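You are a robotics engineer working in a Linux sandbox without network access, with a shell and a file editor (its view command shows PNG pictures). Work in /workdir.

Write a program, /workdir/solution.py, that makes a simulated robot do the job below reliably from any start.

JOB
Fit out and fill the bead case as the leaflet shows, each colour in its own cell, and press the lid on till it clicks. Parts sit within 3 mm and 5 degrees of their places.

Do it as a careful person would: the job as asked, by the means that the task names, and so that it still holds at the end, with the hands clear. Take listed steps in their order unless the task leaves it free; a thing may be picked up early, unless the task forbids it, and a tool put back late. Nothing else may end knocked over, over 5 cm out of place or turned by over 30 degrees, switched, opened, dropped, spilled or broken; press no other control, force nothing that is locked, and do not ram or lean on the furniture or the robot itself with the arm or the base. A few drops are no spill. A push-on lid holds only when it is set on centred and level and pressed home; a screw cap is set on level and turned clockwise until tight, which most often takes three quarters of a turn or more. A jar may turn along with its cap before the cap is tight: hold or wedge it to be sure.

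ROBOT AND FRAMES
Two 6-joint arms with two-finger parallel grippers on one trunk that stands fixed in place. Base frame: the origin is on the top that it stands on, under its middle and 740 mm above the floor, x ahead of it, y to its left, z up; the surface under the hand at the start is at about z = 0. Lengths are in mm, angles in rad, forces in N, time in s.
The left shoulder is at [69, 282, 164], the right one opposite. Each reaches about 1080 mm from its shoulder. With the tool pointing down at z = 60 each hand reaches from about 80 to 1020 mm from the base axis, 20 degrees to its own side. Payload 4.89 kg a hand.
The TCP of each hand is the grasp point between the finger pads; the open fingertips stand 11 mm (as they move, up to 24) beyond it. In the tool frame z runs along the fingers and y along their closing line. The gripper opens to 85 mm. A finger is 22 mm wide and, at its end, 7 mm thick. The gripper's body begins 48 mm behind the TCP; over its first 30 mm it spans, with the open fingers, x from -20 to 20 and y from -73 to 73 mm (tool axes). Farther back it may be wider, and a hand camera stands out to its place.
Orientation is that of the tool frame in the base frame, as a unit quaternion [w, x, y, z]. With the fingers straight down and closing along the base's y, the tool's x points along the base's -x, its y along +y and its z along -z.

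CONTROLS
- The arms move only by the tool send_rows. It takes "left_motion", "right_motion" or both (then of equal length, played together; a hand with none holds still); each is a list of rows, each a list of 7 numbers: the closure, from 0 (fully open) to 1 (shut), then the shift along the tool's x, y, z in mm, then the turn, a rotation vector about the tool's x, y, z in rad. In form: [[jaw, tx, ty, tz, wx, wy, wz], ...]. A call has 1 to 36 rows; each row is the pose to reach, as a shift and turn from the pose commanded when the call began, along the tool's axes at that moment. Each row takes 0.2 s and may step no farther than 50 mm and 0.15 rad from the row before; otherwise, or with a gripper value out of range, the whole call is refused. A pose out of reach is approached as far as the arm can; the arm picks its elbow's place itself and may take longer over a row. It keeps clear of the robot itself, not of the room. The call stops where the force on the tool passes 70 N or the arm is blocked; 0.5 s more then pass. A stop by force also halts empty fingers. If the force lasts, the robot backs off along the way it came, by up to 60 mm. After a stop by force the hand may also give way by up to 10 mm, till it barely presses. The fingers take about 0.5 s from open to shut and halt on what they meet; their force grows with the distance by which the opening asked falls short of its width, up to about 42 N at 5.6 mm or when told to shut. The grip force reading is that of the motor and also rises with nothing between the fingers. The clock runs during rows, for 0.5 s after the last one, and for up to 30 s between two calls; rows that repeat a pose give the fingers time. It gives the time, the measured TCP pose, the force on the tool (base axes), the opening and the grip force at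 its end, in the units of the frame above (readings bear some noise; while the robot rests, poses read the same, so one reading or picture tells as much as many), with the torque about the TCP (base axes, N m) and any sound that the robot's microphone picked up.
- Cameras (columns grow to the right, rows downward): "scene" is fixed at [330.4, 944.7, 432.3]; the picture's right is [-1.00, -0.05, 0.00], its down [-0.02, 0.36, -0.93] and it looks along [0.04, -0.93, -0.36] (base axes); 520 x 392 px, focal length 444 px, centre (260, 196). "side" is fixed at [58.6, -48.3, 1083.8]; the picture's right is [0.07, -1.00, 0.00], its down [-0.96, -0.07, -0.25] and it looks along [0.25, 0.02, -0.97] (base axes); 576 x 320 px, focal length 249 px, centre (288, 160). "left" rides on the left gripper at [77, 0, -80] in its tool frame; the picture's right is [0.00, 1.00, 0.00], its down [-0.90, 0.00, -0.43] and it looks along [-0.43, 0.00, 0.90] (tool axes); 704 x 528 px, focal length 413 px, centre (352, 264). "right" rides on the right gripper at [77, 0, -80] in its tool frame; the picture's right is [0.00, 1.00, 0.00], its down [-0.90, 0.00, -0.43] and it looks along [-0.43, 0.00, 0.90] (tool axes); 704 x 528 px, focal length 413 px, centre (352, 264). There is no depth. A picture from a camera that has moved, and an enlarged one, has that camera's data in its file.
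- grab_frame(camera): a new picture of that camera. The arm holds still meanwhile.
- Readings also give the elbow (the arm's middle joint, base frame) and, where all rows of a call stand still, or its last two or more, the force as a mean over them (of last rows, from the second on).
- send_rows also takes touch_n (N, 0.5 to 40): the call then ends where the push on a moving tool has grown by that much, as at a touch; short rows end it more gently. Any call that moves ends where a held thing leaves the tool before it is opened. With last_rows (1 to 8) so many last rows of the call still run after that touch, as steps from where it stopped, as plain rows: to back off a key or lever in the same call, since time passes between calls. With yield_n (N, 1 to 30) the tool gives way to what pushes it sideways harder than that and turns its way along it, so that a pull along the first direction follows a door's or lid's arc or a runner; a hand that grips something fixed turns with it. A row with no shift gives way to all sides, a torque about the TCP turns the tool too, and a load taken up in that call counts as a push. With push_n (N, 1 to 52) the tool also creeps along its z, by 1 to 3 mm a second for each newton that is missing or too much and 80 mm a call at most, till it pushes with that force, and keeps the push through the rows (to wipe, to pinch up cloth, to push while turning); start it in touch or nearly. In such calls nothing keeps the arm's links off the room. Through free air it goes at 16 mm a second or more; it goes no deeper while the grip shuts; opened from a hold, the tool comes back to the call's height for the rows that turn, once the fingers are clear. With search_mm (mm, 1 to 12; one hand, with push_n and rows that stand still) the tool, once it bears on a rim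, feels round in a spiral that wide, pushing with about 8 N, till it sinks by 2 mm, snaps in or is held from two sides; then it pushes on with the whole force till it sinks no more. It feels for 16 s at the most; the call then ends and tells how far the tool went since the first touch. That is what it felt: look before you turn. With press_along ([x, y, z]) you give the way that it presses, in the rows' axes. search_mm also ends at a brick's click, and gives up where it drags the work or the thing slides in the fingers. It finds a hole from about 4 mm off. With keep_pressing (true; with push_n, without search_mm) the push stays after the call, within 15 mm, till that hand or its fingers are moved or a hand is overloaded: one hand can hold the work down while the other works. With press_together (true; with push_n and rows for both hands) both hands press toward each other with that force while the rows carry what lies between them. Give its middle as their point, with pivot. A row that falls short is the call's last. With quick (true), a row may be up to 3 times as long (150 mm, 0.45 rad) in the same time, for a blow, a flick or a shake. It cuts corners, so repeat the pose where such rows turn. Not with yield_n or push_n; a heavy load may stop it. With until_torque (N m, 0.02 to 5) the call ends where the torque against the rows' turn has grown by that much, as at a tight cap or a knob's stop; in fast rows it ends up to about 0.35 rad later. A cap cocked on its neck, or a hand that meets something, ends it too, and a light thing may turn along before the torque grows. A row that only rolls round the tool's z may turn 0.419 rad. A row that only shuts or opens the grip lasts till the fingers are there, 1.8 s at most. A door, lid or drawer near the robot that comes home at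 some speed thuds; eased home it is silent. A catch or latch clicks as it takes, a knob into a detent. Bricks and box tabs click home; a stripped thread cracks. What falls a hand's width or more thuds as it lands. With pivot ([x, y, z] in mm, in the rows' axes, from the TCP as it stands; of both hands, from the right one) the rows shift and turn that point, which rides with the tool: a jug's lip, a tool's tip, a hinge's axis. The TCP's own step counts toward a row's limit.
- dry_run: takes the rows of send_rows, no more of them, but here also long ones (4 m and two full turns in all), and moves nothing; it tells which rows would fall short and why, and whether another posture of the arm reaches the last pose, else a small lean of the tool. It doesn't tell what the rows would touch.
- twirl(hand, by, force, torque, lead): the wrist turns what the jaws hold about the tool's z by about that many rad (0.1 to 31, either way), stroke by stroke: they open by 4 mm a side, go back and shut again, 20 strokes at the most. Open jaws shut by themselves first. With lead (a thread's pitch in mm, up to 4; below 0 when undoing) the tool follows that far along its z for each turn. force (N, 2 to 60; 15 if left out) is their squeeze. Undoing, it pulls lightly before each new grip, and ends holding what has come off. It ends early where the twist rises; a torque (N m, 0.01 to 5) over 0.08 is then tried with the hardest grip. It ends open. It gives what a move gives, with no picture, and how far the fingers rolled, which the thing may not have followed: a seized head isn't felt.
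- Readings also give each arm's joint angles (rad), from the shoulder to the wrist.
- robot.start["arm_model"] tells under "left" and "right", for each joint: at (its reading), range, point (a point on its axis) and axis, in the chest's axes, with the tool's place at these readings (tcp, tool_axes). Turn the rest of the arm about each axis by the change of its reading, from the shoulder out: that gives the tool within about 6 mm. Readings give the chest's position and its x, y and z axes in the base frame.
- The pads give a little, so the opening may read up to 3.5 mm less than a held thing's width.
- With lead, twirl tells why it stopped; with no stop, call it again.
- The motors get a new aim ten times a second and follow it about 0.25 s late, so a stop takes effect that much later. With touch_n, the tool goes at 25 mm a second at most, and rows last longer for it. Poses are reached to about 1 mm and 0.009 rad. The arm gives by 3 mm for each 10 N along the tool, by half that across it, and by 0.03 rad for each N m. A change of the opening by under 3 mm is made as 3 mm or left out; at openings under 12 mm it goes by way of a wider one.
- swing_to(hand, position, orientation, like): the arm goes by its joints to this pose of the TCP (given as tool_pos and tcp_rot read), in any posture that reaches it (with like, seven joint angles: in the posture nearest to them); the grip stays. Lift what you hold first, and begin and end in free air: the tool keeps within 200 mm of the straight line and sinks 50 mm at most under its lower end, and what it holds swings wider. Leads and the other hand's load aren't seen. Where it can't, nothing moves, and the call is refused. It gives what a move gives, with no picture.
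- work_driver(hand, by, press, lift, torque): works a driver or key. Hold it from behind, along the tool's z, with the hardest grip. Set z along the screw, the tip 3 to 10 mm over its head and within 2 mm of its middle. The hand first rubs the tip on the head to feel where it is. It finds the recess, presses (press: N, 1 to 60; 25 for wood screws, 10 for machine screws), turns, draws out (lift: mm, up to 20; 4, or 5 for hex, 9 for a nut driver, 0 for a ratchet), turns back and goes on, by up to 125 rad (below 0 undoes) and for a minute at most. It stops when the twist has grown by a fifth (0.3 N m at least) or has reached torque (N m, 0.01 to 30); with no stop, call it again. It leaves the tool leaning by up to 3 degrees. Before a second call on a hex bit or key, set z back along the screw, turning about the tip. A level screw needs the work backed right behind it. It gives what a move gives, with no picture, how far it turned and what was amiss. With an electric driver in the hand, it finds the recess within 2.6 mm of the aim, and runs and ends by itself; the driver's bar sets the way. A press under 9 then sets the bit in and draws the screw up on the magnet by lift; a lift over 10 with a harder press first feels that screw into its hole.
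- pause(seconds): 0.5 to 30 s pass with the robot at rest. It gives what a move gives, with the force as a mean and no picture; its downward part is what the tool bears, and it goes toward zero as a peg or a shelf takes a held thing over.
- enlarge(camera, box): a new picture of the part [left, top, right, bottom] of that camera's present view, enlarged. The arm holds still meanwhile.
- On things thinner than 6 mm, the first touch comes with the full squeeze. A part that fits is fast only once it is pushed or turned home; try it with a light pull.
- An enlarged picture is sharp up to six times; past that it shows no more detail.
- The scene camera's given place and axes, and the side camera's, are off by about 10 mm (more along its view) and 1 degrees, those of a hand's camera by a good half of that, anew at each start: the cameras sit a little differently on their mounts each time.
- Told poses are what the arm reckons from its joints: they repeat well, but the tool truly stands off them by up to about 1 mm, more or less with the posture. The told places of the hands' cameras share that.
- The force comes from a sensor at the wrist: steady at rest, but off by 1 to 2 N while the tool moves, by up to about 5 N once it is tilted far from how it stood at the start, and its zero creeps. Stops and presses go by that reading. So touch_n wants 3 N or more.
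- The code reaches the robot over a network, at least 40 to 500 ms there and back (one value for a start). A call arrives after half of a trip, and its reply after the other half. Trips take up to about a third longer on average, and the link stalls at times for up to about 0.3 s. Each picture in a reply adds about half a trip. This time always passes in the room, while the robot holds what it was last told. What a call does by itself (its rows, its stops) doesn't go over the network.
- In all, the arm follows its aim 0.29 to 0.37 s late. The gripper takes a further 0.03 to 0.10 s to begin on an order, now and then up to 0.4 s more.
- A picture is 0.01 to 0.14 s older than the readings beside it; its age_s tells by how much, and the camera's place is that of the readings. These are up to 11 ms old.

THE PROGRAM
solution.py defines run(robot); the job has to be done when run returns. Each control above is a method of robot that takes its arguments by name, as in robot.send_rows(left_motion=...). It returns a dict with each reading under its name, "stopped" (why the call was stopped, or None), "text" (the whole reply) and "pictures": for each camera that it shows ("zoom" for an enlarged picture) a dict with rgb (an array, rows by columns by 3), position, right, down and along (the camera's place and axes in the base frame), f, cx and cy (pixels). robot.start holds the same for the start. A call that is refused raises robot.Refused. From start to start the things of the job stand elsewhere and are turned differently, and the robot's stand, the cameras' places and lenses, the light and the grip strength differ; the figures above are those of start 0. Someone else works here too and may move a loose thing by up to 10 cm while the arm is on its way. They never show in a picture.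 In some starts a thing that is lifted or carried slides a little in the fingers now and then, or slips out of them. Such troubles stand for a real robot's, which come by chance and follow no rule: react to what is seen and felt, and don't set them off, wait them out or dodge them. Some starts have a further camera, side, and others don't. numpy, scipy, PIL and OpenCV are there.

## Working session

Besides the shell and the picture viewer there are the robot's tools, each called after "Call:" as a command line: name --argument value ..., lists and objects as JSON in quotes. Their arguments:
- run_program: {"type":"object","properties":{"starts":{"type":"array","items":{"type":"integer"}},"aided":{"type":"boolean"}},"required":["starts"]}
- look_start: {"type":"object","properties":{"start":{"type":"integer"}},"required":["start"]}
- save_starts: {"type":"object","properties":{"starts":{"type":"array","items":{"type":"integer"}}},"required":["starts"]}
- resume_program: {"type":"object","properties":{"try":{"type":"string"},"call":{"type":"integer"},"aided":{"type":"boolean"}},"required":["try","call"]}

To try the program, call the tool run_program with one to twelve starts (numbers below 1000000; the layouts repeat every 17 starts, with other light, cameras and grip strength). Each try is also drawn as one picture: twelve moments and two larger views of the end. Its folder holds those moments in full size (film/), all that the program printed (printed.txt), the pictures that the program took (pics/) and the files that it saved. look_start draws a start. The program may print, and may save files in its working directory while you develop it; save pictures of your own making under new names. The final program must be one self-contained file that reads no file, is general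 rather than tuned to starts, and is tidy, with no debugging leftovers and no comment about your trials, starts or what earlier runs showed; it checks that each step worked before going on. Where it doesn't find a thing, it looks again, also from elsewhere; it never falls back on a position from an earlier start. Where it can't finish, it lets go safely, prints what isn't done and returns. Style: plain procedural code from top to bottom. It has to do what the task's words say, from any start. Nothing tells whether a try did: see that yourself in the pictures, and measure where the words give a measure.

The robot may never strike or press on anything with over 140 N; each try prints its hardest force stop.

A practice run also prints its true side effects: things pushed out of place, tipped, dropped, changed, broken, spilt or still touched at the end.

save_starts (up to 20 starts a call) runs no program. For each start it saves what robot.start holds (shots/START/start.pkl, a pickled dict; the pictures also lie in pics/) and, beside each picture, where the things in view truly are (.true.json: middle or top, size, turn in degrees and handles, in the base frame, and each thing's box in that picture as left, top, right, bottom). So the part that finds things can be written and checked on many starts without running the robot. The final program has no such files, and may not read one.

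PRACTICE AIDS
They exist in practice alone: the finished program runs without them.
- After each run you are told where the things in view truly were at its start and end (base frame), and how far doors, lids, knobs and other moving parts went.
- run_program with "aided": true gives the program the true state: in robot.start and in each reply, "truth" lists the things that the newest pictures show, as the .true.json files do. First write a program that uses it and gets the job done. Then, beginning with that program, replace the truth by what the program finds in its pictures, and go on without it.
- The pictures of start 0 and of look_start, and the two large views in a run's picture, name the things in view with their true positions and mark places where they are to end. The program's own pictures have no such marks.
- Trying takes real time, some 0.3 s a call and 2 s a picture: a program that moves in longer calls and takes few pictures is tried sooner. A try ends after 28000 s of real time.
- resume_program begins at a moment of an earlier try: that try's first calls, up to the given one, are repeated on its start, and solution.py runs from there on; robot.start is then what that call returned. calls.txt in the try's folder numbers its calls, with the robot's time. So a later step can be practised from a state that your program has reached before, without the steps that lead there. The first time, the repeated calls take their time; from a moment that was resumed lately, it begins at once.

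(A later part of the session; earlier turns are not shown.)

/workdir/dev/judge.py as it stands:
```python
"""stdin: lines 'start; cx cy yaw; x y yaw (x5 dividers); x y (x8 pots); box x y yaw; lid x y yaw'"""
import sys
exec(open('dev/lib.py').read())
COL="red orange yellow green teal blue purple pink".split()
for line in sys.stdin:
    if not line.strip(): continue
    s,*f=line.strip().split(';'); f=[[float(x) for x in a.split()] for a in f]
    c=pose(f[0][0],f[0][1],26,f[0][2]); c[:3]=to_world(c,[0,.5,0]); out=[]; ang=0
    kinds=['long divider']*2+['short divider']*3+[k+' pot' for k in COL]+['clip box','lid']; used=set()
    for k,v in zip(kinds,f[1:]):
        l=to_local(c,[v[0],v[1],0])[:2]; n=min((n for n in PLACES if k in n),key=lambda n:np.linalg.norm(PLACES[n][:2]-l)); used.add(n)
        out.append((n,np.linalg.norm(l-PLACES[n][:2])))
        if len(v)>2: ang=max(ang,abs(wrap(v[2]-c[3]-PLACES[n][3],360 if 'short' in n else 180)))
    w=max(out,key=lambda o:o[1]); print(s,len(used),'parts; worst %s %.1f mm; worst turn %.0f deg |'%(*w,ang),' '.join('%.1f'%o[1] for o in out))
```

View /workdir/runs/032_start105/film.png

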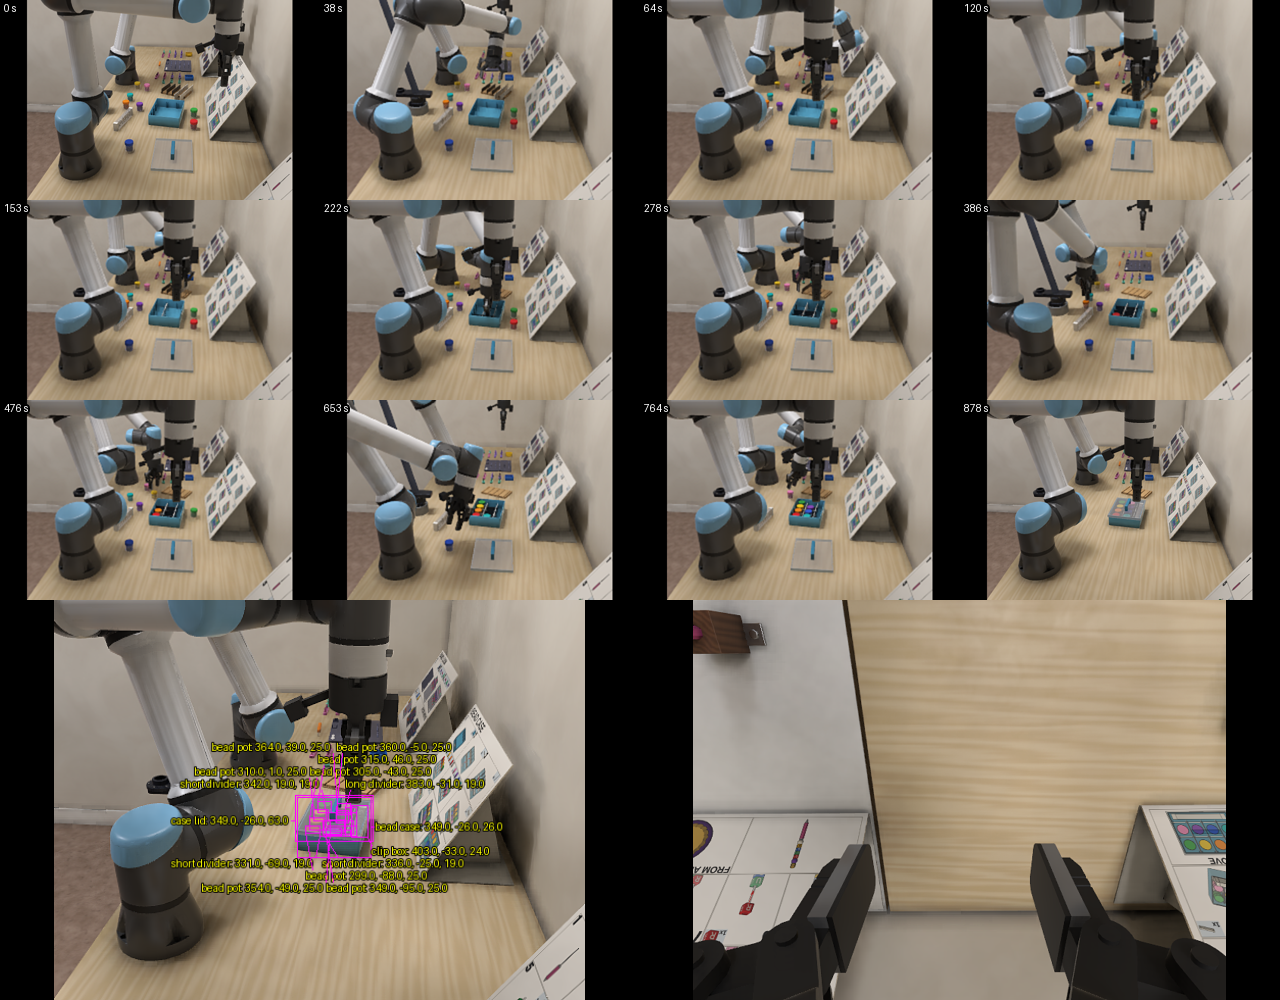

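```bash
cd /workdir; a=$(grep -n "^def where" solution.py | cut -d: -f1); b=$(grep -n "finding things" solution.py | cut -d: -f1); sed -n "$((a+5)),${b}p" solution.py
```

```text
# ---------------------------------------------------------------- pictures

SINE = 0.43
COSINE = np.sqrt(1 - SINE ** 2)
CAMERA_PLACE = np.array([-77.0, 0.0, 80.0])
CAMERA_AXES = np.array([[0, COSINE, SINE], [1, 0, 0], [0, SINE, -COSINE]])


def view_from(hand, picture, width):
    """A picture with the pose and the opening of the hand that took it."""
    u, _, vt = np.linalg.svd(np.array([picture["right"], picture["down"], picture["along"]]).T)
    turn = u @ vt @ CAMERA_AXES.T
    return {"hand": hand, "pose": pose_of(picture["position"] - turn @ CAMERA_PLACE, turn), "opening": width,
            "rgb": np.ascontiguousarray(picture["rgb"]), "f": picture["f"], "maps": {}, "in the way": [],
            "centre": np.array([picture["cx"], picture["cy"]]) - 0.5}


def camera(view, mount=None):
    """The place and the axes of the camera that took a view."""
    mount = state["mount"][view["hand"]] if mount is None else mount
    turn = axes(view["pose"]) @ CAMERA_AXES
    return to_world(view["pose"], CAMERA_PLACE) + turn @ mount[:3], turn @ axes(mount)


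def project(view, points, mount=None):
    """The pixels of these points, and their depths."""
    place, turn = camera(view, mount)
    local = (np.asarray(points, float) - place) @ turn
    depth = np.maximum(local[..., 2], 5.0)
    return local[..., :2] / depth[..., None] * view["f"] + view["centre"], depth


def sample(image, pixels, beyond=0.0):
    """The image's values at these pixels."""
    shape = pixels.shape[:-1]
    flat = np.clip(pixels.reshape(-1, 2), -1e4, 1e4).astype(np.float32)
    grid = np.pad(flat, ((0, -len(flat) % 1024 + 1024), (0, 0))).reshape(-1, 1024, 2)
    values = cv2.remap(image, grid, None, cv2.INTER_LINEAR, borderValue=(beyond,) * 3)
    return values.reshape(-1, *image.shape[2:])[:len(flat)].reshape(*shape, *image.shape[2:]).astype(np.float32)


def cover(view, solids, grow=0):
    """A mask of the pixels that these convex solids cover."""
    mask = np.zeros(view["rgb"].shape[:2], np.uint8)
    for solid in solids:
        pixels, depth = project(view, solid)
        if depth.max() > 5:
            cv2.fillConvexPoly(mask, cv2.convexHull(np.round(np.clip(pixels, -2e4, 2e4)).astype(np.int32)), 1)
    return cv2.dilate(mask, np.ones((2 * grow + 1,) * 2, np.uint8)) if grow else mask


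def finger_solids(p, width):
    """Convex solids that enclose the fingers and their links."""
    tip, half = -tip_reach(width), max(width, 0) / 2
    solids = []
    for side in (-1, 1):
        solids += [block(11.3, 3.7, tip, tip + 38, centre=(0, side * (half + 3.7))),
                   np.vstack([block(7.5, 1, tip + 6, tip + 7, centre=(0, side * (half + 9))),
                              block(7.5, 6.5, tip + 14, tip + 40, centre=(0, side * (half + 7)))]),
                   np.vstack([block(7, 11, tip + 39, tip + 56, 0, (0, side * (half + 13))),
                              block(7, 12, 47, 60, 0, (0, side * (0.3 * half + 48)))])]
    return [to_world(p, solid) for solid in solids]


def hidden(view):
    """Where the view's own fingers, and whatever else was said to be in the way, hide the room."""
    if "hidden" not in view:
        solids = finger_solids(view["pose"], view["opening"]) + view["in the way"]
        view["hidden"] = cover(view, solids, 3 if state["mount"][view["hand"]].any() else 25)
    return view["hidden"]


# ---------------------------------------------------------------- colours

TABLE_TINT = np.array([1.11, 1.0, 0.82], np.float32)
# For each cap its hue, how far the hue may be off, and the saturation at which the colour begins.
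CAPS = {"red": (359, 11, 0.36), "orange": (27, 12, 0.52), "yellow": (49, 9, 0.42), "green": (117, 32, 0.28),
        "teal": (177, 14, 0.33), "blue": (228, 14, 0.33), "purple": (273, 22, 0.24), "pink": (327, 22, 0.2)}


def ramp(values, zero, one):
    return np.clip((values - zero) / (one - zero), 0, 1)


def balance(views):
    """Take one hand's colour balance and brightness from the bare wood in its views."""
    places = np.stack(np.meshgrid(np.arange(170, 460, 6), np.arange(-330, 330, 6), 0), axis=-1).reshape(-1, 3)
    colours = []
    for view in views:
        pixels = project(view, places)[0]
        colours.append(sample(view["rgb"], pixels[sample(hidden(view), pixels, 1.0) < 0.1]))
    colours = np.vstack(colours)
    warmth = (colours[:, 0] - colours[:, 2]) / (colours[:, 0] + colours[:, 2] + 1)
    wood = colours[np.abs(warmth - np.median(warmth)) < 0.04]
    state["gain"][views[0]["hand"]] = TABLE_TINT / np.median(wood, axis=0)


def likeness(rgb, colour):
    """For each pixel of a balanced picture, from 0 to 1, how well it shows this colour."""
    if colour.startswith("shaded "):
        # An upright face is lit by way of the table, and so looks warmer.
        return np.maximum(*[likeness(rgb * np.float32(light), colour.split()[1]) for light in (1, (0.9, 1, 1.15))])
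    hue, saturation, value = cv2.split(cv2.cvtColor(rgb, cv2.COLOR_RGB2HSV))
    warmth = (rgb[..., 0] - rgb[..., 2]) / (rgb[..., 0] + rgb[..., 2] + 0.1)
    if colour.startswith("beads "):
        middle, spread, pale = CAPS[colour.split()[1]]
        tinted = ramp(np.abs(wrap(hue - middle)), spread + 2, spread - 3) * ramp(saturation, 0.3 * pale, 0.5 * pale)
        return tinted * ramp(cv2.GaussianBlur(likeness(rgb, "busy"), (0, 0), 2), 0.1, 0.4)
    if colour in CAPS:
        middle, spread, pale = CAPS[colour]
        tinted = ramp(saturation, pale - 0.05, pale + 0.08) * ramp(value, 0.12, 0.22)
        return ramp(np.abs(wrap(hue - middle)), spread + 2, spread - 3) * tinted
    if colour == "case":
        return ramp(warmth, 0.05, -0.16)
    if colour == "not rim":
        return 1 - ramp(warmth, 0.0, -0.25) * ramp(np.log(value + 0.02), -1.1, 0.2)
    if colour == "veiled case":
        return ramp(warmth, 0.06, -0.04)
    if colour == "handle":
        return ramp(warmth, -0.06, -0.26) * ramp(np.abs(hue - 196), 26, 16)
    if colour == "white":
        return ramp(np.abs(warmth - 0.02), 0.2, 0.02) * ramp(value, 0.2, 0.75) * ramp(value, -2.0, 1.4)
    if colour == "bright":
        return ramp(saturation, 0.22, 0.1) * ramp(value, 0.7, 1.35)
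    if colour == "rack":
        return ramp(warmth, 0.16, 0.32) * ramp(saturation, 0.75, 0.6)
    if colour == "grey":
        return ramp(np.abs(warmth), 0.2, 0.04) * ramp(value, 1.15, 0.6)
    if colour == "dark":
        return ramp(np.log(value + 0.02), 0.0, -1.6)
    light = np.log(value + 0.05)
    return ramp(cv2.GaussianBlur(np.abs(light - cv2.GaussianBlur(light, (0, 0), 2)), (0, 0), 1.5), 0.01, 0.08)


def colour_map(view, colour):
    """How well each pixel of a view shows a colour; "busy" stands for fine detail."""
    if colour not in view["maps"]:
        rgb = cv2.GaussianBlur(view["rgb"].astype(np.float32), (0, 0), 0.6) * state["gain"][view["hand"]]
        view["maps"] = dict([*view["maps"].items(), (colour, likeness(rgb, colour).astype(np.float32))][-2:])
    return view["maps"][colour]


# ---------------------------------------------------------------- fitting outlines

def outline(view, p, solid, level=0.0, band=np.inf, spacing=5.0):
    """Points of a convex solid that lie on its outline in a view: in its own axes, as pixels, and their normals.

    Only the points within a band about a level of the solid count.
    """
    pixels, depth = project(view, to_world(p, solid))
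    first = cv2.convexHull(pixels.astype(np.float32), returnPoints=False)[:, 0]
    second = np.roll(first, -1)
    sides = pixels[second] - pixels[first]
    lengths = np.linalg.norm(sides, axis=1) + 1e-9
    corners = len(lengths) <= 8
    counts = np.where(corners & (lengths > 3), np.maximum(lengths / spacing, 4), lengths / spacing)
    ends = np.cumsum(counts)
    along = np.arange(0.5, ends[-1], max(1.0, ends[-1] / 1500))
    k = np.searchsorted(ends, along)
    share = (1 - (ends[k] - along) / counts[k])[:, None]
    near, far = (1 - share) / depth[first[k], None], share / depth[second[k], None]
    points = (solid[first[k]] * near + solid[second[k]] * far) / (near + far)
    at = pixels[first[k]] + sides[k] * share
    normals = np.c_[sides[k, 1], -sides[k, 0]] / lengths[k, None]
    height, width = view["rgb"].shape[:2]
    shown = (at > 4).all(axis=1) & (at < [width - 5, height - 5]).all(axis=1)
    shown &= np.abs(points[:, 2] - level) < band
    for offset in (-2, 2):
        shown &= sample(hidden(view), at + offset * normals) < 0.1
    return points[shown], at[shown], normals[shown]


def find_edges(view, colour, at, normals, reach):
    """Along each normal, how far out the colour ends, and how plainly."""
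    offsets = np.arange(-reach - 3, reach + 3.1, 0.5)
    lines = at[:, None] + offsets[:, None] * normals[:, None]
    profile = sample(colour_map(view, colour), lines, np.nan)
    profile[sample(hidden(view), lines) > 0.5] = np.nan
    count = len(offsets) - 12
    steps_down = sum(profile[:, 6 - i:6 - i + count] - profile[:, 6 + i:6 + i + count] for i in (1, 2, 3, 4, 5)) / 5
    steps_down = np.nan_to_num(steps_down)
    best = np.argmax(steps_down * (1 - 0.35 * (offsets[6:-6] / reach) ** 2), axis=1)
    found, strength = offsets[6:-6][best], steps_down[np.arange(len(at)), best]
    close = np.arange(-3, 3.1, 0.5)
    rgb = sample(view["rgb"], at[:, None] + (found[:, None] + close)[..., None] * normals[:, None])
    rgb = rgb / (rgb.mean(axis=2, keepdims=True) + 10) ** (0.0 if colour in ("white", "bright", "grey", "dark", "not rim") else 0.7)
    inside, outside = rgb[:, :3].mean(axis=1), rgb[:, -3:].mean(axis=1)
    change = inside - outside
    share = np.einsum("ijk,ik->ij", rgb[:, 3:-3] - outside[:, None], change) / ((change ** 2).sum(axis=1)[:, None] + 1e-6)
    return found + np.clip(np.clip(share, -0.1, 1.1).sum(axis=1) * 0.5 - 1.75, -1.2, 1.2), strength


def match(views, name, p, reach):
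    """For each view the model's outline points, the pixels where the outline was found, and the normals."""
    matches, shown = [], 0
    for view in views:
        for colour, *solid in shape_of(name, p, to_local(p, camera(view)[0])):
            points, at, normals = outline(view, p, *solid)
            shown += len(points)
            if len(points):
                offset, strength = find_edges(view, colour, at, normals, reach)
                clear = strength > 0.2
                matches.append((view, points[clear], (at + offset[:, None] * normals)[clear], normals[clear]))
    return matches, shown


def misfit(matches, p, mount=None):
    errors = [((project(view, to_world(p, points), mount)[0] - found) * normals).sum(axis=1)
              for view, points, found, normals in matches]
    return np.concatenate(errors + [[]])


def fit(views, name, guess, doubt, reaches=(12, 5, 3), frame=None):
    """Move a part from the guess onto its outline in the views.

    doubt gives how far the pose may be off: along its heading, across it and up, and in yaw, pitch and roll;
    with a frame, along and about that frame's axes.
    Returns the pose and the share of the visible outline that was found there.
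    """
    doubt = np.asarray(doubt, float)
    free = np.flatnonzero(doubt)
    change, support = np.zeros(len(free)), 0.0
    frame = guess * [1, 1, 1, 1, 0, 0] if frame is None else frame
    within = compose(inverse(frame), guess)

    def moved(values):
        step = np.zeros(6)
        step[free] = values
        return compose(compose(frame, step), within)

    for reach in reaches:
        matches, shown = match(views, name, moved(change), reach)
        if sum(len(entry[1]) for entry in matches) < 10:
            return moved(change), 0.0
        scale = max(0.6, reach / 5)

        def residuals(values):
            errors = misfit(matches, moved(values))
            return np.r_[errors / (1 + (errors / scale) ** 2) ** 0.3, 1.5 * values / doubt[free]]

        change = least_squares(residuals, change, diff_step=None, x_scale=1.0, max_nfev=12, ftol=1e-4).x
        support = np.count_nonzero(np.abs(misfit(matches, moved(change))) < 1.3) / max(shown, 20)
    return moved(change), support


def calibrate(views, guess):
    """Find how one hand's camera sits on its mount, from views of the case.  Returns the case's pose and the support."""
    hand = views[0]["hand"]
    values, support = np.r_[state["mount"][hand], guess[[0, 1, 3]]], 0.0
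    doubt = np.array([8, 8, 15, 1, 1, 1])

    def case(values):
        return pose(values[6], values[7], guess[2], values[8])

    for reach in (30, 14, 6, 3, 3):
        matches, shown = match(views, "case", case(values), reach)
        scale = max(0.5, reach / 4)

        def residuals(values):
            errors = misfit(matches, case(values), values[:6])
            return np.r_[errors / (1 + (errors / scale) ** 2) ** 0.3, values[:6] / doubt]

        values = least_squares(residuals, values, x_scale="jac", max_nfev=20, ftol=1e-5).x
        state["mount"][hand] = values[:6]
        support = np.count_nonzero(np.abs(misfit(matches, case(values))) < 1.3) / max(shown, 20)
        for view in views:
            view.pop("hidden", None)
    return case(values), support


# ---------------------------------------------------------------- finding things
```

```bash
cd /workdir; cat src/50_plan.py; python -m pyflakes solution.py 2>&1 | head; grep -n "open(\|truth\|pickle\|print(" solution.py
```

```text
# ---------------------------------------------------------------- choosing grasps

def gaps(points, name, p):
    """How far each point lies outside a part in this pose."""
    local, least = to_local(p, points), np.inf
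    corner = 16.5 if kind_of(name) == "pot" else 0.0
    for middle, half in blocks_of(name):
        x, y, z = np.moveaxis(np.abs(local - middle) - half + [corner, corner, 0], -1, 0)
        across = np.hypot(np.maximum(x, 0), np.maximum(y, 0)) + np.minimum(np.maximum(x, y), 0) - corner
        least = np.minimum(least, np.hypot(np.maximum(across, 0), np.maximum(z, 0)) + np.minimum(np.maximum(across, z), 0))
    return least


def free_space(points, *but):
    """How far each point lies from the leaflet and from all known parts but these."""
    least = leaflet_gaps(points)
    middle = points.reshape(-1, 3).mean(axis=0)
    radius = np.linalg.norm(points - middle, axis=-1).max()
    for name in state["things"]:
        p = where(name)
        if name not in but and apart(p, middle) < radius + np.hypot(*HALF[kind_of(name)][:2]) + 60:
            least = np.minimum(least, gaps(points, name, p))
    return least


@lru_cache(None)
def finger_points(width, wide):
    """Points on the outside of both fingers as they go from the wide opening to the part's width."""
    points = []
    for gap in np.unique(np.r_[np.arange(width, wide, 6), wide]):
        for rise in (0, 3, 6, 10, 14, 18, 23, 28, 33, 38):
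            outside = [(x, 7) for x in np.linspace(-11, 11, 7)]
            if rise >= 6:
                outside += [(x, np.interp(rise, [6, 14], [10, 13.5])) for x in (-7.5, 0, 7.5)]
            points += [(x, side * (gap / 2 + y), rise - tip_reach(gap))
                       for x, y in outside + [(-11, 3), (11, 3), (-11, 0), (11, 0)] for side in (-1, 1)]
        links = [(x, y, rise) for x in (-7, 0, 7) for y, rise in ((19, 39), (24, 39), (24, 45), (24, 51))]
        points += [(x, side * (gap / 2 + y), rise - tip_reach(gap)) for x, y, rise in links for side in (-1, 1)]
    return np.array(points)


def grasps_of(name):
    """The ways to hold a part, in its own axes.

    Each has the hand's pose, the part's width between the fingers, how wide they come in, a cost, and its use:
    whether the part can be put in like this, has to be set down and taken anew, or handed over.
    """
    kind, grasps = kind_of(name), []
    x, y, z = HALF[kind]

    def add(use, cost, point, depth, width, wides, face=(0, 0, 0), yaws=(0, 180), pitches=(0,)):
        for yaw in yaws:
            for pitch in pitches:
                at = compose(pose(*point, *face), pose(0, 0, 0, yaw, pitch))
                for wide in wides:
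                    grasps.append({"pose": backed_off(at, tip_reach(width) - depth), "width": width, "wide": wide,
                                   "depth": depth, "use": use, "cost": cost + 0.6 * abs(pitch) + 1.5 * (wides[0] - wide)})

    if kind == "pot":
        around = range(-180, 180, 15)
        add("put in", 0, (0, 0, z), 8.5, 33, (52, 44, 38), yaws=around)
        add("set down", 35, (0, 0, 16), 13, 33, (52, 42), yaws=around, pitches=(-50, -35, -20, 20, 35, 50))
        add("set down", 55, (0, 0, 15), 8, 33, (52, 42), yaws=around, pitches=(-50, -35, 35, 50))
        add("set down", 90, (0, 0, -12), 12, 32, (52, 42), (0, 0, 180), around, (-45, 45))
        add("set down", 200, (0, 0, -12), 6, 32, (52, 42), (0, 0, 180), around, (-25, 0, 25))
        for pitch in (-50, -70, -90, -110, -130):
            for turn in (0, -18, 18):
                add("set down", 130 + abs(turn), (0, 0, 10), 7, 33, (52, 42), (turn, pitch, 0))
        add("set down", 160, (0, 0, 0), 7, 42, (58, 50), (0, -90, 0), (-90, 90))
    elif kind == "lid":
        add("put in", 0, (0, 0, z), 16, 14, (40,), pitches=(0, -15, 15))
    elif kind == "clip box":
        add("put in", 0, (0, 0, z), 10, 20, (42, 32, 26))
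        for along in (-62, -35, 0, 35, 62):
            for depth, cost in ((14, 40), (8, 55)):
                add("set down", cost + abs(along) / 2, (along, 0, z), depth, 20, (42, 30), pitches=(0, -20, 20, -35, 35))
        for along in (-48, 48):
            for roll in (-90, 90):
                add("hand over", 90, (along, 0, 0), 6, 40, (60, 50), (0, 0, roll), pitches=(0, -15, 15))
        add("set down", 150, (0, 0, -z), 14, 20, (42, 30), (0, 0, 180))
    else:
        long = kind == "long divider"
        for along, cost in ((-9, 0), (9, 6), (-40, 12), (40, 25), (-68, 45), (68, 60)) if long else ():
            for yaw, way in ((0, 1), (180, -1)):
                add("put in", cost, (along * way, 0, z), 15, 3, (24, 14), yaws=(yaw,))
        for along, yaw, cost in () if long else ((-21.5, 0, 4), (-21.5, 180, 0), (23, 0, 2), (23, 180, 6)):
            add("put in", cost, (along, 0, z), 15, 3, (24, 14), yaws=(yaw,), pitches=(0, -15, 15) if along < 0 else (0,))
        for along in (-78, -60, -40, 40, 60, 78) if long else (-46, -37, -28, 28, 37, 46):
            for edge, roll in ((z, 0), (-z, 180)):
                add("set down", 120, (along, 0, edge), 9, 3, (20, 12), (0, 0, roll), pitches=(0, -20, 20))
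                # A divider that leans on something is drawn upright as the fingers shut.
                for lean in (-40, -20, 20, 40):
                    add("set down", 150 + abs(lean), (along, 0, edge), 7, 3, (18,), (0, 0, roll + lean))
            for roll in (-90, 90):
                for depth, cost in ((6, 70), (0.8, 80)):
                    add("hand over", cost + abs(along) / 2, (along, 0, 0), depth, 30, (44, 36), (0, 0, roll))
    return grasps


def effort(hand, p, back=60, width=85):
    """How awkward a pose is for an arm; infinite where it is out of the question."""
    gap = min(clearance(hand, p), clearance(hand, backed_off(p, back)))
    if gap < 4 or room(hand, p, width) < 3 or tilt(p) > 57:
        return np.inf
    twist = abs(unwound(hand, p)[3] + 25 * SIDE[hand])
    return 1.5 * max(0, 25 - gap) + 0.7 * max(0, 30 - room(hand, p)) + 0.06 * (twist + max(0, -p[1] * SIDE[hand]))


def goals_for(name, grasp):
    """The poses in the case's axes in which the part, held like this, may be let go."""
    place, kind = PLACES[name], kind_of(name)
    turns = [0] if kind == "short divider" else [0, 180]
    if kind == "pot":
        turns = [turn - grasp["pose"][3] for turn in turns]
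        if place[1] > 0:
            # There is no room for a finger at the back wall unless the pot leans away from it.
            place = compose(place + pose(0, -16, -21, roll=10), pose(0, 16, 21))
    return [compose(place, pose(0, 0, 0, turn)) for turn in turns]


def best_goal(hand, name, grasp):
    """The effort of the easiest of these goals, and that goal."""
    goals = goals_for(name, grasp)
    efforts = [effort(hand, compose(compose(where("case"), goal), grasp["pose"]) + UP * 15) for goal in goals]
    return min(efforts), goals[int(np.argmin(efforts))]


def hand_room(name, at, width, wide):
    """The least gap that a hand in this pose leaves to the table and to all things but one, as its fingers move."""
    points = to_world(at, finger_points(width, wide))
    spheres = to_world(at, HAND_SPHERES[2:, :3])
    body = np.minimum(free_space(spheres, name), spheres[:, 2]) - HAND_SPHERES[2:, 3]
    return min(free_space(points, name).min(), points[:, 2].min(), body.min())


def choose_grasps(name):
    """The hands and grasps with which the part can be taken where it lies, the best first."""
    p, options = where(name), []
    for grasp in grasps_of(name):
        at = compose(p, grasp["pose"])
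        if tilt(at) > 57:
            continue
        for hand in HANDS:
            cost = grasp["cost"] + effort(hand, at, width=grasp["wide"]) + 0.4 * tilt(at) + (0 if hand == state["busy"] else 3)
            cost += 12 * state["failed"].count((name, hand, grasp["use"]))
            if grasp["use"] == "put in" and cost < np.inf:
                cost += best_goal(hand, name, grasp)[0]
            if cost < np.inf:
                options.append((cost, hand, grasp))
    ranked = []
    for cost, hand, grasp in sorted(options, key=lambda option: option[0]):
        if len(ranked) >= 8 and cost > sorted(entry[0] for entry in ranked)[7]:
            break
        at = compose(p, grasp["pose"])
        way_in = [hand_room(name, backed_off(at, back), grasp["wide"], grasp["wide"]) for back in range(9, 75, 9) if tilt(at) > 5]
        gap = min([hand_room(name, at, grasp["width"], grasp["wide"]), *way_in])
        if gap > (1.0 if grasp["use"] == "put in" else 0.3):
            ranked.append((cost + 5 * max(0, 6 - gap), hand, grasp))
    return [entry[1:] for entry in sorted(ranked, key=lambda entry: entry[0])[:8]]


def frame_of(name):
    """Points along a part's edges."""
    x, y, z = HALF[kind_of(name)]
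    return drum(x, -z, z)[::5] if kind_of(name) == "pot" else np.vstack([block(x * k / 6, y, -z, z) for k in range(7)])


def room_to_take(name, p):
    """The most room that open fingers would have beside a part if it lay flat at this place."""
    x, y, z = HALF[kind_of(name)]
    outline_below = to_world(p, frame_of(name)) * [1, 1, 0]
    on_rack = p[2] > y + 3 and "rack" in state["things"] and gaps(outline_below, "rack", where("rack")).min() < 0.5
    in_case = (np.abs(to_local(where("case"), p[:3])[:2]) < HALF["case"][:2]).all()
    fingers, rooms = finger_points(2 * z + 14, 2 * z + 14), [0]
    for along in (-0.85, -0.5, 0.5, 0.85):
        at = compose(pose(p[0], p[1], 23 + (p[2] + 2 if in_case else 12 * on_rack + y), p[3]), pose(along * x, 0, 0))
        if min(effort(hand, at + pose(0, 0, 0, turn)) for hand in HANDS for turn in (0, 180)) < np.inf:
            rooms.append(free_space(to_world(at, fingers), name, *["rack"] * int(on_rack)).min())
    return max(rooms)


def drags(name):
    """Ways to draw a lying part under the shut fingertips to where it can be taken: hand, first and last pose."""
    p, options = where(name), []
    x, y, z = HALF[kind_of(name)]
    core = to_world(p, frame_of(name) * [1 - 2 / x, 1, 1 - 2 / z]) + [0, 0, 2]
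    but = (name, "rack") if p[2] > y + 3 else (name,)
    for heading in np.radians(p[3] + np.arange(0, 360, 22.5)):
        shifts = np.arange(4, 171, 2)[:, None] * [np.cos(heading), np.sin(heading), 0]
        swept = core + shifts[:, None]
        clear = np.cumprod((free_space(swept, *but).min(axis=1) > 0) & (swept[..., 0].min(axis=1) > 90)) > 0
        for shift in shifts[clear][8::10]:
            space = min(room_to_take(name, p + pose(*shift)), 20)
            for along in (0, -0.3, 0.3, -0.6, 0.6) if space > 3 else ():
                point = to_world(p, [along * x, 0, 0]) + [0, 0, tip_reach(0) + y - 0.5]
                options.append((0.15 * np.linalg.norm(shift) + 15 * abs(along) - space, point, shift))
    found = []
    for _, point, shift in sorted(options, key=lambda option: option[0])[:40]:
        starts = [(hand, pose(*point, p[3] + turn)) for hand in HANDS for turn in (0, 180, 90, -90)]
        for hand, start in sorted(starts, key=lambda entry: effort(*entry)):
            end = start + pose(*shift)
            if max(effort(hand, start), effort(hand, end)) < np.inf and all(
                    hand_room(name, at, 0, 0) > 0.5 for at in steps(start, [start, end], 15)):
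                found.append((hand, start, end))
                break
        if len(found) == 3:
            break
    return found


def free_spots(name, near):
    """Places on the table where the part has room, the nearest roomy ones first."""
    spots = np.stack(np.meshgrid(np.arange(160, 480, 20), np.arange(-320, 321, 20), 12), axis=-1).reshape(-1, 3)
    space = free_space(spots.astype(float), name)
    costs = 0.25 * np.hypot(*(spots[:, :2] - near[:2]).T) - np.minimum(space, 100) + 0.3 * np.maximum(240 - spots[:, 0], 0)
    return [spots[i] for i in np.argsort(costs) if space[i] > 35]


def retaking(name, p):
    """How awkward it would be to take the part again from this pose."""
    if kind_of(name) != "pot" or tilt(p) < 45:
        return min(min(effort(hand, pose(p[0], p[1], 56, p[3])) for hand in HANDS), 60)
    heading = np.degrees(np.arctan2(axes(p)[1, 2], axes(p)[0, 2]))
    leaning = [pose(*to_world(p, [0, 0, 24])[:2], 29, heading + turn, pitch) for turn, pitch in ((0, 45), (180, -45))]
    return min([200] + [effort(hand, at) for at in leaning if hand_room(name, at, 33, 52) > 2 for hand in HANDS])


def resting_options(hand, name, grasp):
    """Poses on free table in which the held part can be let go: standing if it can be, else leaning or as it hangs."""
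    now, frame = state["at"][hand], frame_of(name)
    if kind_of(name) == "pot":
        rests = [compose(pose(0, 0, 0, 0, pitch), pose(0, 0, 0, -grasp["pose"][3])) for pitch in (0, 90, -90)]
    else:
        rests = [pose(0, 0, 0, roll=roll) for roll in (0, 145, -145)]
    for rest in rests + [inverse(grasp["pose"]) * [0, 0, 0, 1, 1, 1]]:
        fingers = to_world(compose(rest, grasp["pose"]), finger_points(grasp["width"], grasp["width"] + 10))
        height = max(-to_world(rest, frame)[:, 2].min(), 0.5 - fingers[:, 2].min())
        options = []
        for spot in free_spots(name, now)[:30]:
            for yaw in range(-180, 180, 30):
                p = compose(pose(spot[0], spot[1], height, yaw), rest)
                at = compose(p, grasp["pose"])
                cost = effort(hand, at)
                space = free_space(to_world(p, frame), name).min() if cost < np.inf else 0
                if space > 12:
                    cost += retaking(name, p) + 0.1 * abs(unwound(hand, at)[3] - now[3])
                    cost += 30 * sum(other == name and apart(p, before) < 50 for other, before in state["rested"])
                    options.append((cost + 0.15 * apart(at, now) - 0.8 * min(space, 60) + 0.4 * max(0, 260 - spot[0]), p))
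        options = [p for _, p in sorted(options, key=lambda option: option[0])[:30]]
        yield from [p for p in options if hand_room(name, compose(p, grasp["pose"]), grasp["width"], grasp["width"] + 10) > 0.3][:5]


def meetings(giver, name, grasp):
    """Ways to pass the held part to the other hand, the best first: the part's pose and the other hand's grasp."""
    taker, now, options = OTHER[giver], state["at"][giver], []
    holds_for = [other for other in grasps_of(name) if other["use"] == "put in" and not other["pose"][4]
                 and other["wide"] in (24, 42) and abs(other["pose"][0] - grasp["pose"][0]) > 44]
    holds_for = [(best_goal(taker, name, other)[0] + other["cost"], other) for other in holds_for]
    # The part's top leans toward the taker, and the face that the giver is on toward the giver.
    face = np.sign(grasp["pose"][1])
    for x in range(200, 401, 50):
        for y in range(-200, 201, 50):
            space = min(free_space(np.array([[x, y, 12.0]]), name)[0], 70)
            for turn in (0, -25, 25):
                p = pose(x, y, 115, turn + (0 if face == SIDE[giver] else 180), 0, 45 * face)
                at = compose(p, grasp["pose"])
                cost = effort(giver, at) + 0.05 * apart(at, now) - 0.4 * space
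                for more, other in holds_for if cost < np.inf else ():
                    options.append((cost + more + effort(taker, compose(p, other["pose"]), 120), p, other))
    return [option[1:] for option in sorted(options, key=lambda option: option[0])[:6] if option[0] < np.inf]


def aim(target, yaw, pitch, distance):
    """The pose from which the hand's camera sees the target, a little above the middle of its picture."""
    turn = axes(pose(0, 0, 0, yaw, pitch))
    sight = turn @ CAMERA_AXES @ [0, -0.15, 1]
    return pose(*(np.asarray(target[:3]) - sight * distance - turn @ CAMERA_PLACE), yaw, pitch)


def viewpoints(hand, p, distance):
    """For each of four sides of a part, the poses from which the camera sees it obliquely from there."""
    sides = []
    for side in (90, -90, 0, 180):
        poses = [aim(p, p[3] + side + turn, pitch, distance + more)
                 for more in (0, 70) for off in (0, -30, 30) for turn, pitch in ((off, -15), (off, 5), (off + 180, 55))]
        sides.append([q for q in poses if effort(hand, q, 0) < 40 and lowest(hand, q) > 68 and q[0] > 90 and abs(q[1]) < 470])
    return sides
python3.13: No module named pyflakes
1898:        print("Giving up:", trouble)
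1904:    print("Not in place: " + ", ".join(missing) if missing else "The case is filled and its lid is on.")
```

Call:
run_program --starts '[107,108,109,110,111,112]' --aided false

```text
start 107: the program ran to its end; ended at 1236 s after 777 calls; force stops 0; side effects: none; picture: runs/033_start107/film.png
truly, at the start (base frame, mm): bead case middle [271.0, 49.0, 26.0], turned -88.0 degrees; long divider middle [397.0, 315.0, 19.0], turned -92.0 degrees; long divider middle [364.0, 316.0, 19.0], turned -92.0 degrees; short divider middle [265.0, 319.0, 19.0], turned -92.0 degrees; short divider middle [298.0, 318.0, 19.0], turned -92.0 degrees; short divider middle [331.0, 317.0, 19.0], turned -92.0 degrees; bead pot middle [78.0, -157.0, 21.0], turned -91.0 degrees; bead pot middle [336.0, -92.0, 21.0], turned -5.0 degrees; bead pot middle [150.0, 240.0, 21.0], turned 93.0 degrees; bead pot middle [143.0, -70.0, 21.0], turned 109.0 degrees; bead pot middle [67.0, 280.0, 21.0], turned 88.0 degrees; bead pot middle [269.0, -171.0, 21.0], turned -56.0 degrees; bead pot middle [398.0, 116.0, 21.0], turned -112.0 degrees; bead pot middle [473.0, 388.0, 21.0], turned 148.0 degrees; clip box middle [135.0, 60.0, 20.0], turned 112.0 degrees; case lid middle [302.0, -319.0, 19.0], turned 177.0 degrees
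truly, at the end (base frame, mm): bead case middle [269.0, 49.0, 26.0], turned -88.0 degrees; long divider middle [286.0, 49.0, 19.0], turned -88.0 degrees; long divider middle [235.0, 47.0, 19.0], turned -88.0 degrees; short divider middle [284.0, 4.0, 19.0], turned 2.0 degrees; short divider middle [283.0, 49.0, 19.0], turned 2.0 degrees; short divider middle [281.0, 94.0, 19.0], turned 2.0 degrees; bead pot middle [309.0, 119.0, 25.0], turned -32.0 degrees; bead pot middle [310.0, 72.0, 25.0], turned 58.0 degrees; bead pot middle [312.0, 28.0, 25.0], turned 36.0 degrees; bead pot middle [314.0, -17.0, 25.0], turned 171.0 degrees; bead pot middle [259.0, 116.0, 25.0], turned 13.0 degrees; bead pot middle [260.0, 71.0, 25.0], turned 9.0 degrees; bead pot middle [262.0, 25.0, 25.0], turned -171.0 degrees; bead pot middle [262.0, -19.0, 25.0], turned 77.0 degrees; clip box middle [215.0, 46.0, 24.0], turned 92.0 degrees; case lid middle [269.0, 49.0, 63.0], turned -88.0 degrees
The case is filled and its lid is on.

start 108: the program ran to its end; ended at 1125 s after 679 calls; force stops 0; side effects: none; picture: runs/033_start108/film.png
truly, at the start (base frame, mm): bead case middle [346.0, 95.0, 26.0], turned -89.0 degrees; long divider middle [440.0, 296.0, 19.0], turned -106.0 degrees; long divider middle [409.0, 305.0, 19.0], turned -106.0 degrees; short divider middle [313.0, 332.0, 19.0], turned -106.0 degrees; short divider middle [345.0, 323.0, 19.0], turned -106.0 degrees; short divider middle [377.0, 314.0, 19.0], turned -106.0 degrees; bead pot middle [145.0, -143.0, 21.0], turned 123.0 degrees; bead pot middle [482.0, 98.0, 21.0], turned -153.0 degrees; bead pot middle [276.0, -108.0, 21.0], turned 179.0 degrees; bead pot middle [156.0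, -250.0, 21.0], turned -87.0 degrees; bead pot middle [190.0, 314.0, 21.0], turned 156.0 degrees; bead pot middle [471.0, 170.0, 21.0], turned 36.0 degrees; bead pot middle [390.0, -74.0, 21.0], turned 27.0 degrees; bead pot middle [252.0, 435.0, 21.0], turned -114.0 degrees; clip box middle [159.0, 65.0, 20.0], turned -44.0 degrees; case lid middle [395.0, -252.0, 19.0], turned -85.0 degrees
truly, at the end (base frame, mm): bead case middle [349.0, 94.0, 26.0], turned -89.0 degrees; long divider middle [366.0, 94.0, 19.0], turned -89.0 degrees; long divider middle [315.0, 93.0, 19.0], turned -89.0 degrees; short divider middle [364.0, 49.0, 19.0], turned 1.0 degrees; short divider middle [363.0, 94.0, 19.0], turned 1.0 degrees; short divider middle [362.0, 139.0, 19.0], turned 1.0 degrees; bead pot middle [392.0, 161.0, 25.0], turned -170.0 degrees; bead pot middle [393.0, 117.0, 25.0], turned 146.0 degrees; bead pot middle [393.0, 73.0, 25.0], turned 123.0 degrees; bead pot middle [394.0, 27.0, 25.0], turned -29.0 degrees; bead pot middle [341.0, 161.0, 25.0], turned 80.0 degrees; bead pot middle [341.0, 116.0, 25.0], turned -23.0 degrees; bead pot middle [342.0, 71.0, 25.0], turned -34.0 degrees; bead pot middle [342.0, 26.0, 25.0], turned 148.0 degrees; clip box middle [296.0, 94.0, 24.0], turned -89.0 degrees; case lid middle [350.0, 94.0, 63.0], turned -89.0 degrees
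The case is filled and its lid is on.

start 109: the program ran to its end; ended at 866 s after 630 calls; force stops 0; side effects: none; picture: runs/033_start109/film.png
truly, at the start (base frame, mm): bead case middle [305.0, 49.0, 26.0], turned 81.0 degrees; long divider middle [451.0, 271.0, 19.0], turned -85.0 degrees; long divider middle [419.0, 269.0, 19.0], turned -85.0 degrees; short divider middle [320.0, 260.0, 19.0], turned -85.0 degrees; short divider middle [353.0, 263.0, 19.0], turned -85.0 degrees; short divider middle [386.0, 266.0, 19.0], turned -85.0 degrees; bead pot middle [102.0, 30.0, 21.0], turned 85.0 degrees; bead pot middle [169.0, 80.0, 21.0], turned -164.0 degrees; bead pot middle [437.0, 99.0, 21.0], turned -120.0 degrees; bead pot middle [128.0, -166.0, 21.0], turned -134.0 degrees; bead pot middle [223.0, 305.0, 21.0], turned -1.0 degrees; bead pot middle [397.0, -99.0, 21.0], turned 168.0 degrees; bead pot middle [20.0, 176.0, 21.0], turned 1.0 degrees; bead pot middle [166.0, 243.0, 21.0], turned -33.0 degrees; clip box middle [253.0, -93.0, 20.0], turned -2.0 degrees; case lid middle [369.0, -244.0, 19.0], turned 95.0 degrees
truly, at the end (base frame, mm): bead case middle [302.0, 49.0, 26.0], turned 81.0 degrees; long divider middle [285.0, 52.0, 19.0], turned -99.0 degrees; long divider middle [336.0, 44.0, 19.0], turned -99.0 degrees; short divider middle [296.0, 95.0, 19.0], turned 171.0 degrees; short divider middle [289.0, 51.0, 19.0], turned 171.0 degrees; short divider middle [281.0, 7.0, 19.0], turned 171.0 degrees; bead pot middle [250.0, -11.0, 25.0], turned 2.0 degrees; bead pot middle [256.0, 33.0, 25.0], turned 126.0 degrees; bead pot middle [263.0, 78.0, 25.0], turned 171.0 degrees; bead pot middle [271.0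, 122.0, 25.0], turned -87.0 degrees; bead pot middle [300.0, -19.0, 25.0], turned -73.0 degrees; bead pot middle [307.0, 27.0, 25.0], turned -130.0 degrees; bead pot middle [314.0, 70.0, 25.0], turned -69.0 degrees; bead pot middle [321.0, 115.0, 25.0], turned -117.0 degrees; clip box middle [356.0, 41.0, 24.0], turned 81.0 degrees; case lid middle [302.0, 50.0, 63.0], turned 81.0 degrees
The case is filled and its lid is on.

start 110: the program ran to its end; ended at 819 s after 628 calls; force stops 0; side effects: none; picture: runs/033_start110/film.png
truly, at the start (base frame, mm): bead case middle [340.0, 25.0, 26.0], turned 83.0 degrees; long divider middle [483.0, 314.0, 19.0], turned -96.0 degrees; long divider middle [451.0, 317.0, 19.0], turned -96.0 degrees; short divider middle [352.0, 327.0, 19.0], turned -96.0 degrees; short divider middle [385.0, 324.0, 19.0], turned -96.0 degrees; short divider middle [418.0, 321.0, 19.0], turned -96.0 degrees; bead pot middle [113.0, -145.0, 21.0], turned -50.0 degrees; bead pot middle [141.0, 97.0, 21.0], turned -90.0 degrees; bead pot middle [102.0, 9.0, 21.0], turned -41.0 degrees; bead pot middle [116.0, -66.0, 21.0], turned -10.0 degrees; bead pot middle [285.0, 316.0, 21.0], turned -171.0 degrees; bead pot middle [470.0, 71.0, 21.0], turned -153.0 degrees; bead pot middle [407.0, 184.0, 21.0], turned 153.0 degrees; bead pot middle [351.0, 451.0, 21.0], turned -73.0 degrees; clip box middle [175.0, 302.0, 20.0], turned -97.0 degrees; case lid middle [379.0, -239.0, 19.0], turned -102.0 degrees
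truly, at the end (base frame, mm): bead case middle [342.0, 24.0, 26.0], turned 83.0 degrees; long divider middle [325.0, 26.0, 19.0], turned -97.0 degrees; long divider middle [375.0, 19.0, 19.0], turned -97.0 degrees; short divider middle [334.0, 70.0, 19.0], turned 173.0 degrees; short divider middle [329.0, 25.0, 19.0], turned 173.0 degrees; short divider middle [323.0, -20.0, 19.0], turned 173.0 degrees; bead pot middle [290.0, -39.0, 25.0], turned 5.0 degrees; bead pot middle [297.0, 7.0, 25.0], turned -153.0 degrees; bead pot middle [302.0, 52.0, 25.0], turned -108.0 degrees; bead pot middle [307.0, 96.0, 25.0], turned -86.0 degrees; bead pot middle [342.0, -44.0, 25.0], turned 113.0 degrees; bead pot middle [347.0, 1.0, 25.0], turned 129.0 degrees; bead pot middle [352.0, 46.0, 25.0], turned 87.0 degrees; bead pot middle [357.0, 89.0, 25.0], turned -139.0 degrees; clip box middle [395.0, 17.0, 24.0], turned -97.0 degrees; case lid middle [341.0, 24.0, 63.0], turned -97.0 degrees
The case is filled and its lid is on.

start 111: the program ran to its end; ended at 948 s after 687 calls; force stops 0; side effects: none; picture: runs/033_start111/film.png
truly, at the start (base frame, mm): bead case middle [343.0, -38.0, 26.0], turned -86.0 degrees; long divider middle [481.0, 142.0, 19.0], turned -91.0 degrees; long divider middle [448.0, 143.0, 19.0], turned -91.0 degrees; short divider middle [349.0, 144.0, 19.0], turned -91.0 degrees; short divider middle [382.0, 144.0, 19.0], turned -91.0 degrees; short divider middle [415.0, 143.0, 19.0], turned -91.0 degrees; bead pot middle [160.0, -265.0, 21.0], turned -158.0 degrees; bead pot middle [435.0, -186.0, 21.0], turned -132.0 degrees; bead pot middle [468.0, -81.0, 21.0], turned -161.0 degrees; bead pot middle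 [315.0, -192.0, 21.0], turned -170.0 degrees; bead pot middle [185.0, 222.0, 21.0], turned 66.0 degrees; bead pot middle [137.0, 15.0, 21.0], turned 8.0 degrees; bead pot middle [310.0, 243.0, 21.0], turned -48.0 degrees; bead pot middle [114.0, 278.0, 21.0], turned -91.0 degrees; clip box middle [235.0, -73.0, 20.0], turned 92.0 degrees; case lid middle [361.0, -344.0, 19.0], turned 79.0 degrees
truly, at the end (base frame, mm): bead case middle [342.0, -39.0, 26.0], turned -86.0 degrees; long divider middle [359.0, -37.0, 19.0], turned -86.0 degrees; long divider middle [308.0, -41.0, 19.0], turned -86.0 degrees; short divider middle [358.0, -82.0, 19.0], turned 4.0 degrees; short divider middle [355.0, -38.0, 19.0], turned 4.0 degrees; short divider middle [352.0, 7.0, 19.0], turned 4.0 degrees; bead pot middle [379.0, 31.0, 25.0], turned -77.0 degrees; bead pot middle [382.0, -13.0, 25.0], turned -68.0 degrees; bead pot middle [386.0, -58.0, 25.0], turned -97.0 degrees; bead pot middle [389.0, -103.0, 25.0], turned -105.0 degrees; bead pot middle [329.0, 29.0, 25.0], turned 27.0 degrees; bead pot middle [333.0, -16.0, 25.0], turned -50.0 degrees; bead pot middle [336.0, -61.0, 25.0], turned -103.0 degrees; bead pot middle [339.0, -107.0, 25.0], turned -162.0 degrees; clip box middle [288.0, -43.0, 24.0], turned 94.0 degrees; case lid middle [343.0, -38.0, 63.0], turned 94.0 degrees
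The case is filled and its lid is on.

start 112: the program ran to its end; ended at 931 s after 641 calls; force stops 0; side effects: none; picture: runs/033_start112/film.png
truly, at the start (base frame, mm): bead case middle [330.0, 27.0, 26.0], turned -178.0 degrees; long divider middle [479.0, 225.0, 19.0], turned -90.0 degrees; long divider middle [446.0, 225.0, 19.0], turned -90.0 degrees; short divider middle [347.0, 225.0, 19.0], turned -90.0 degrees; short divider middle [380.0, 225.0, 19.0], turned -90.0 degrees; short divider middle [413.0, 225.0, 19.0], turned -90.0 degrees; bead pot middle [341.0, -219.0, 21.0], turned -173.0 degrees; bead pot middle [344.0, -124.0, 21.0], turned -49.0 degrees; bead pot middle [171.0, 107.0, 21.0], turned -7.0 degrees; bead pot middle [279.0, -120.0, 21.0], turned -175.0 degrees; bead pot middle [284.0, 330.0, 21.0], turned -108.0 degrees; bead pot middle [214.0, -161.0, 21.0], turned 179.0 degrees; bead pot middle [412.0, 136.0, 21.0], turned 92.0 degrees; bead pot middle [172.0, 228.0, 21.0], turned 140.0 degrees; clip box middle [104.0, -101.0, 20.0], turned 100.0 degrees; case lid middle [487.0, -291.0, 19.0], turned 67.0 degrees
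truly, at the end (base frame, mm): bead case middle [327.0, 26.0, 26.0], turned -179.0 degrees; long divider middle [328.0, 8.0, 19.0], turned 1.0 degrees; long divider middle [326.0, 59.0, 19.0], turned 1.0 degrees; short divider middle [282.0, 11.0, 19.0], turned -89.0 degrees; short divider middle [327.0, 12.0, 19.0], turned -88.0 degrees; short divider middle [373.0, 13.0, 19.0], turned -89.0 degrees; bead pot middle [396.0, -16.0, 25.0], turned 157.0 degrees; bead pot middle [350.0, -19.0, 25.0], turned -77.0 degrees; bead pot middle [306.0, -17.0, 25.0], turned 24.0 degrees; bead pot middle [260.0, -18.0, 25.0], turned 159.0 degrees; bead pot middle [395.0, 34.0, 25.0], turned -77.0 degrees; bead pot middle [349.0, 34.0, 25.0], turned 159.0 degrees; bead pot middle [304.0, 33.0, 25.0], turned 153.0 degrees; bead pot middle [259.0, 32.0, 25.0], turned 170.0 degrees; clip box middle [325.0, 79.0, 24.0], turned -179.0 degrees; case lid middle [327.0, 25.0, 63.0], turned 1.0 degrees
The case is filled and its lid is on.
```

```bash
cd /workdir; python dev/judge.py <<'E'
107;269 49 -88;286 49 -88;235 47 -88;284 4 2;283 49 2;281 94 2;309 119;310 72;312 28;314 -17;259 116;260 71;262 25;262 -19;215 46 92;269 49 -88
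108;349 94 -89;366 94 -89;315 93 -89;364 49 1;363 94 1;362 139 1;392 161;393 117;393 73;394 27;341 161;341 116;342 71;342 26;296 94 -89;350 94 -89
109;302 49 81;285 52 -99;336 44 -99;296 95 171;289 51 171;281 7 171;250 -11;256 33;263 78;271 122;300 -19;307 27;314 70;321 115;356 41 81;302 50 81
110;342 24 83;325 26 -97;375 19 -97;334 70 173;329 25 173;323 -20 173;290 -39;297 7;302 52;307 96;342 -44;347 1;352 46;357 89;395 17 -97;341 24 -97
111;342 -39 -86;359 -37 -86;308 -41 -86;358 -82 4;355 -38 4;352 7 4;379 31;382 -13;386 -58;389 -103;329 29;333 -16;336 -61;339 -107;288 -43 94;343 -38 94
112;327 26 -179;328 8 1;326 59 1;282 11 -89;327 12 -88;373 13 -89;396 -16;350 -19;306 -17;260 -18;395 34;349 34;304 33;259 32;325 79 -179;327 25 1
E
for r in runs/03[23]_*; do echo $r $(ls $r) $(ls $r/pics/*.png | wc -l); done; cat runs/033_start107/printed.txt; cat runs/033_start107/pics/$(ls runs/033_start107/pics | grep json | tail -1)
```

```text
107 15 parts; worst orange pot 1.8 mm; worst turn 0 deg | 0.7 0.9 0.5 0.6 0.4 1.2 1.8 1.1 0.7 0.5 0.3 1.3 1.4 1.1 0.5
108 15 parts; worst red pot 1.7 mm; worst turn 0 deg | 0.5 0.6 0.7 0.5 0.3 1.7 1.1 0.8 0.5 1.3 0.5 0.7 0.3 1.4 0.5
109 15 parts; worst blue pot 1.6 mm; worst turn 0 deg | 0.3 0.9 0.7 0.5 0.6 1.4 0.6 0.2 1.3 0.7 1.6 0.6 0.6 0.7 1.0
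110 15 parts; worst pink pot 1.7 mm; worst turn 0 deg | 0.3 1.0 0.3 0.8 1.0 1.3 0.7 0.5 0.5 0.4 0.4 0.9 1.7 0.8 0.5
111 15 parts; worst orange pot 1.7 mm; worst turn 0 deg | 0.9 0.6 1.2 0.6 0.5 1.6 1.7 0.9 1.1 1.1 1.2 1.1 0.3 0.2 1.1
112 15 parts; worst orange pot 2.1 mm; worst turn 1 deg | 0.9 0.7 0.7 0.5 0.8 0.6 2.1 1.0 0.5 1.3 0.5 0.7 0.8 1.5 0.5
runs/032_start101 calls.txt film film.png pics printed.txt solution.py 110
runs/032_start102 calls.txt film film.png pics printed.txt solution.py 134
runs/032_start103 calls.txt film film.png pics printed.txt solution.py 129
runs/032_start104 calls.txt film film.png pics printed.txt solution.py 109
runs/032_start105 calls.txt film film.png pics printed.txt solution.py 115
runs/032_start106 calls.txt film film.png pics printed.txt solution.py 108
runs/033_start107 calls.txt film film.png pics printed.txt solution.py 132
runs/033_start108 calls.txt film film.png pics printed.txt solution.py 121
runs/033_start109 calls.txt film film.png pics printed.txt solution.py 110
runs/033_start110 calls.txt film film.png pics printed.txt solution.py 113
runs/033_start111 calls.txt film film.png pics printed.txt solution.py 123
runs/033_start112 calls.txt film film.png pics printed.txt solution.py 116
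The case is filled and its lid is on.
{"position": [272.8, -46.3, 255.3], "right": [-0.9992, -0.0404, 0.0006], "down": [-0.0363, 0.9012, 0.4318], "along": [-0.0179, 0.4315, -0.902], "f": 413.0, "cx": 352.0, "cy": 264.0, "age_s": 0.038}
```

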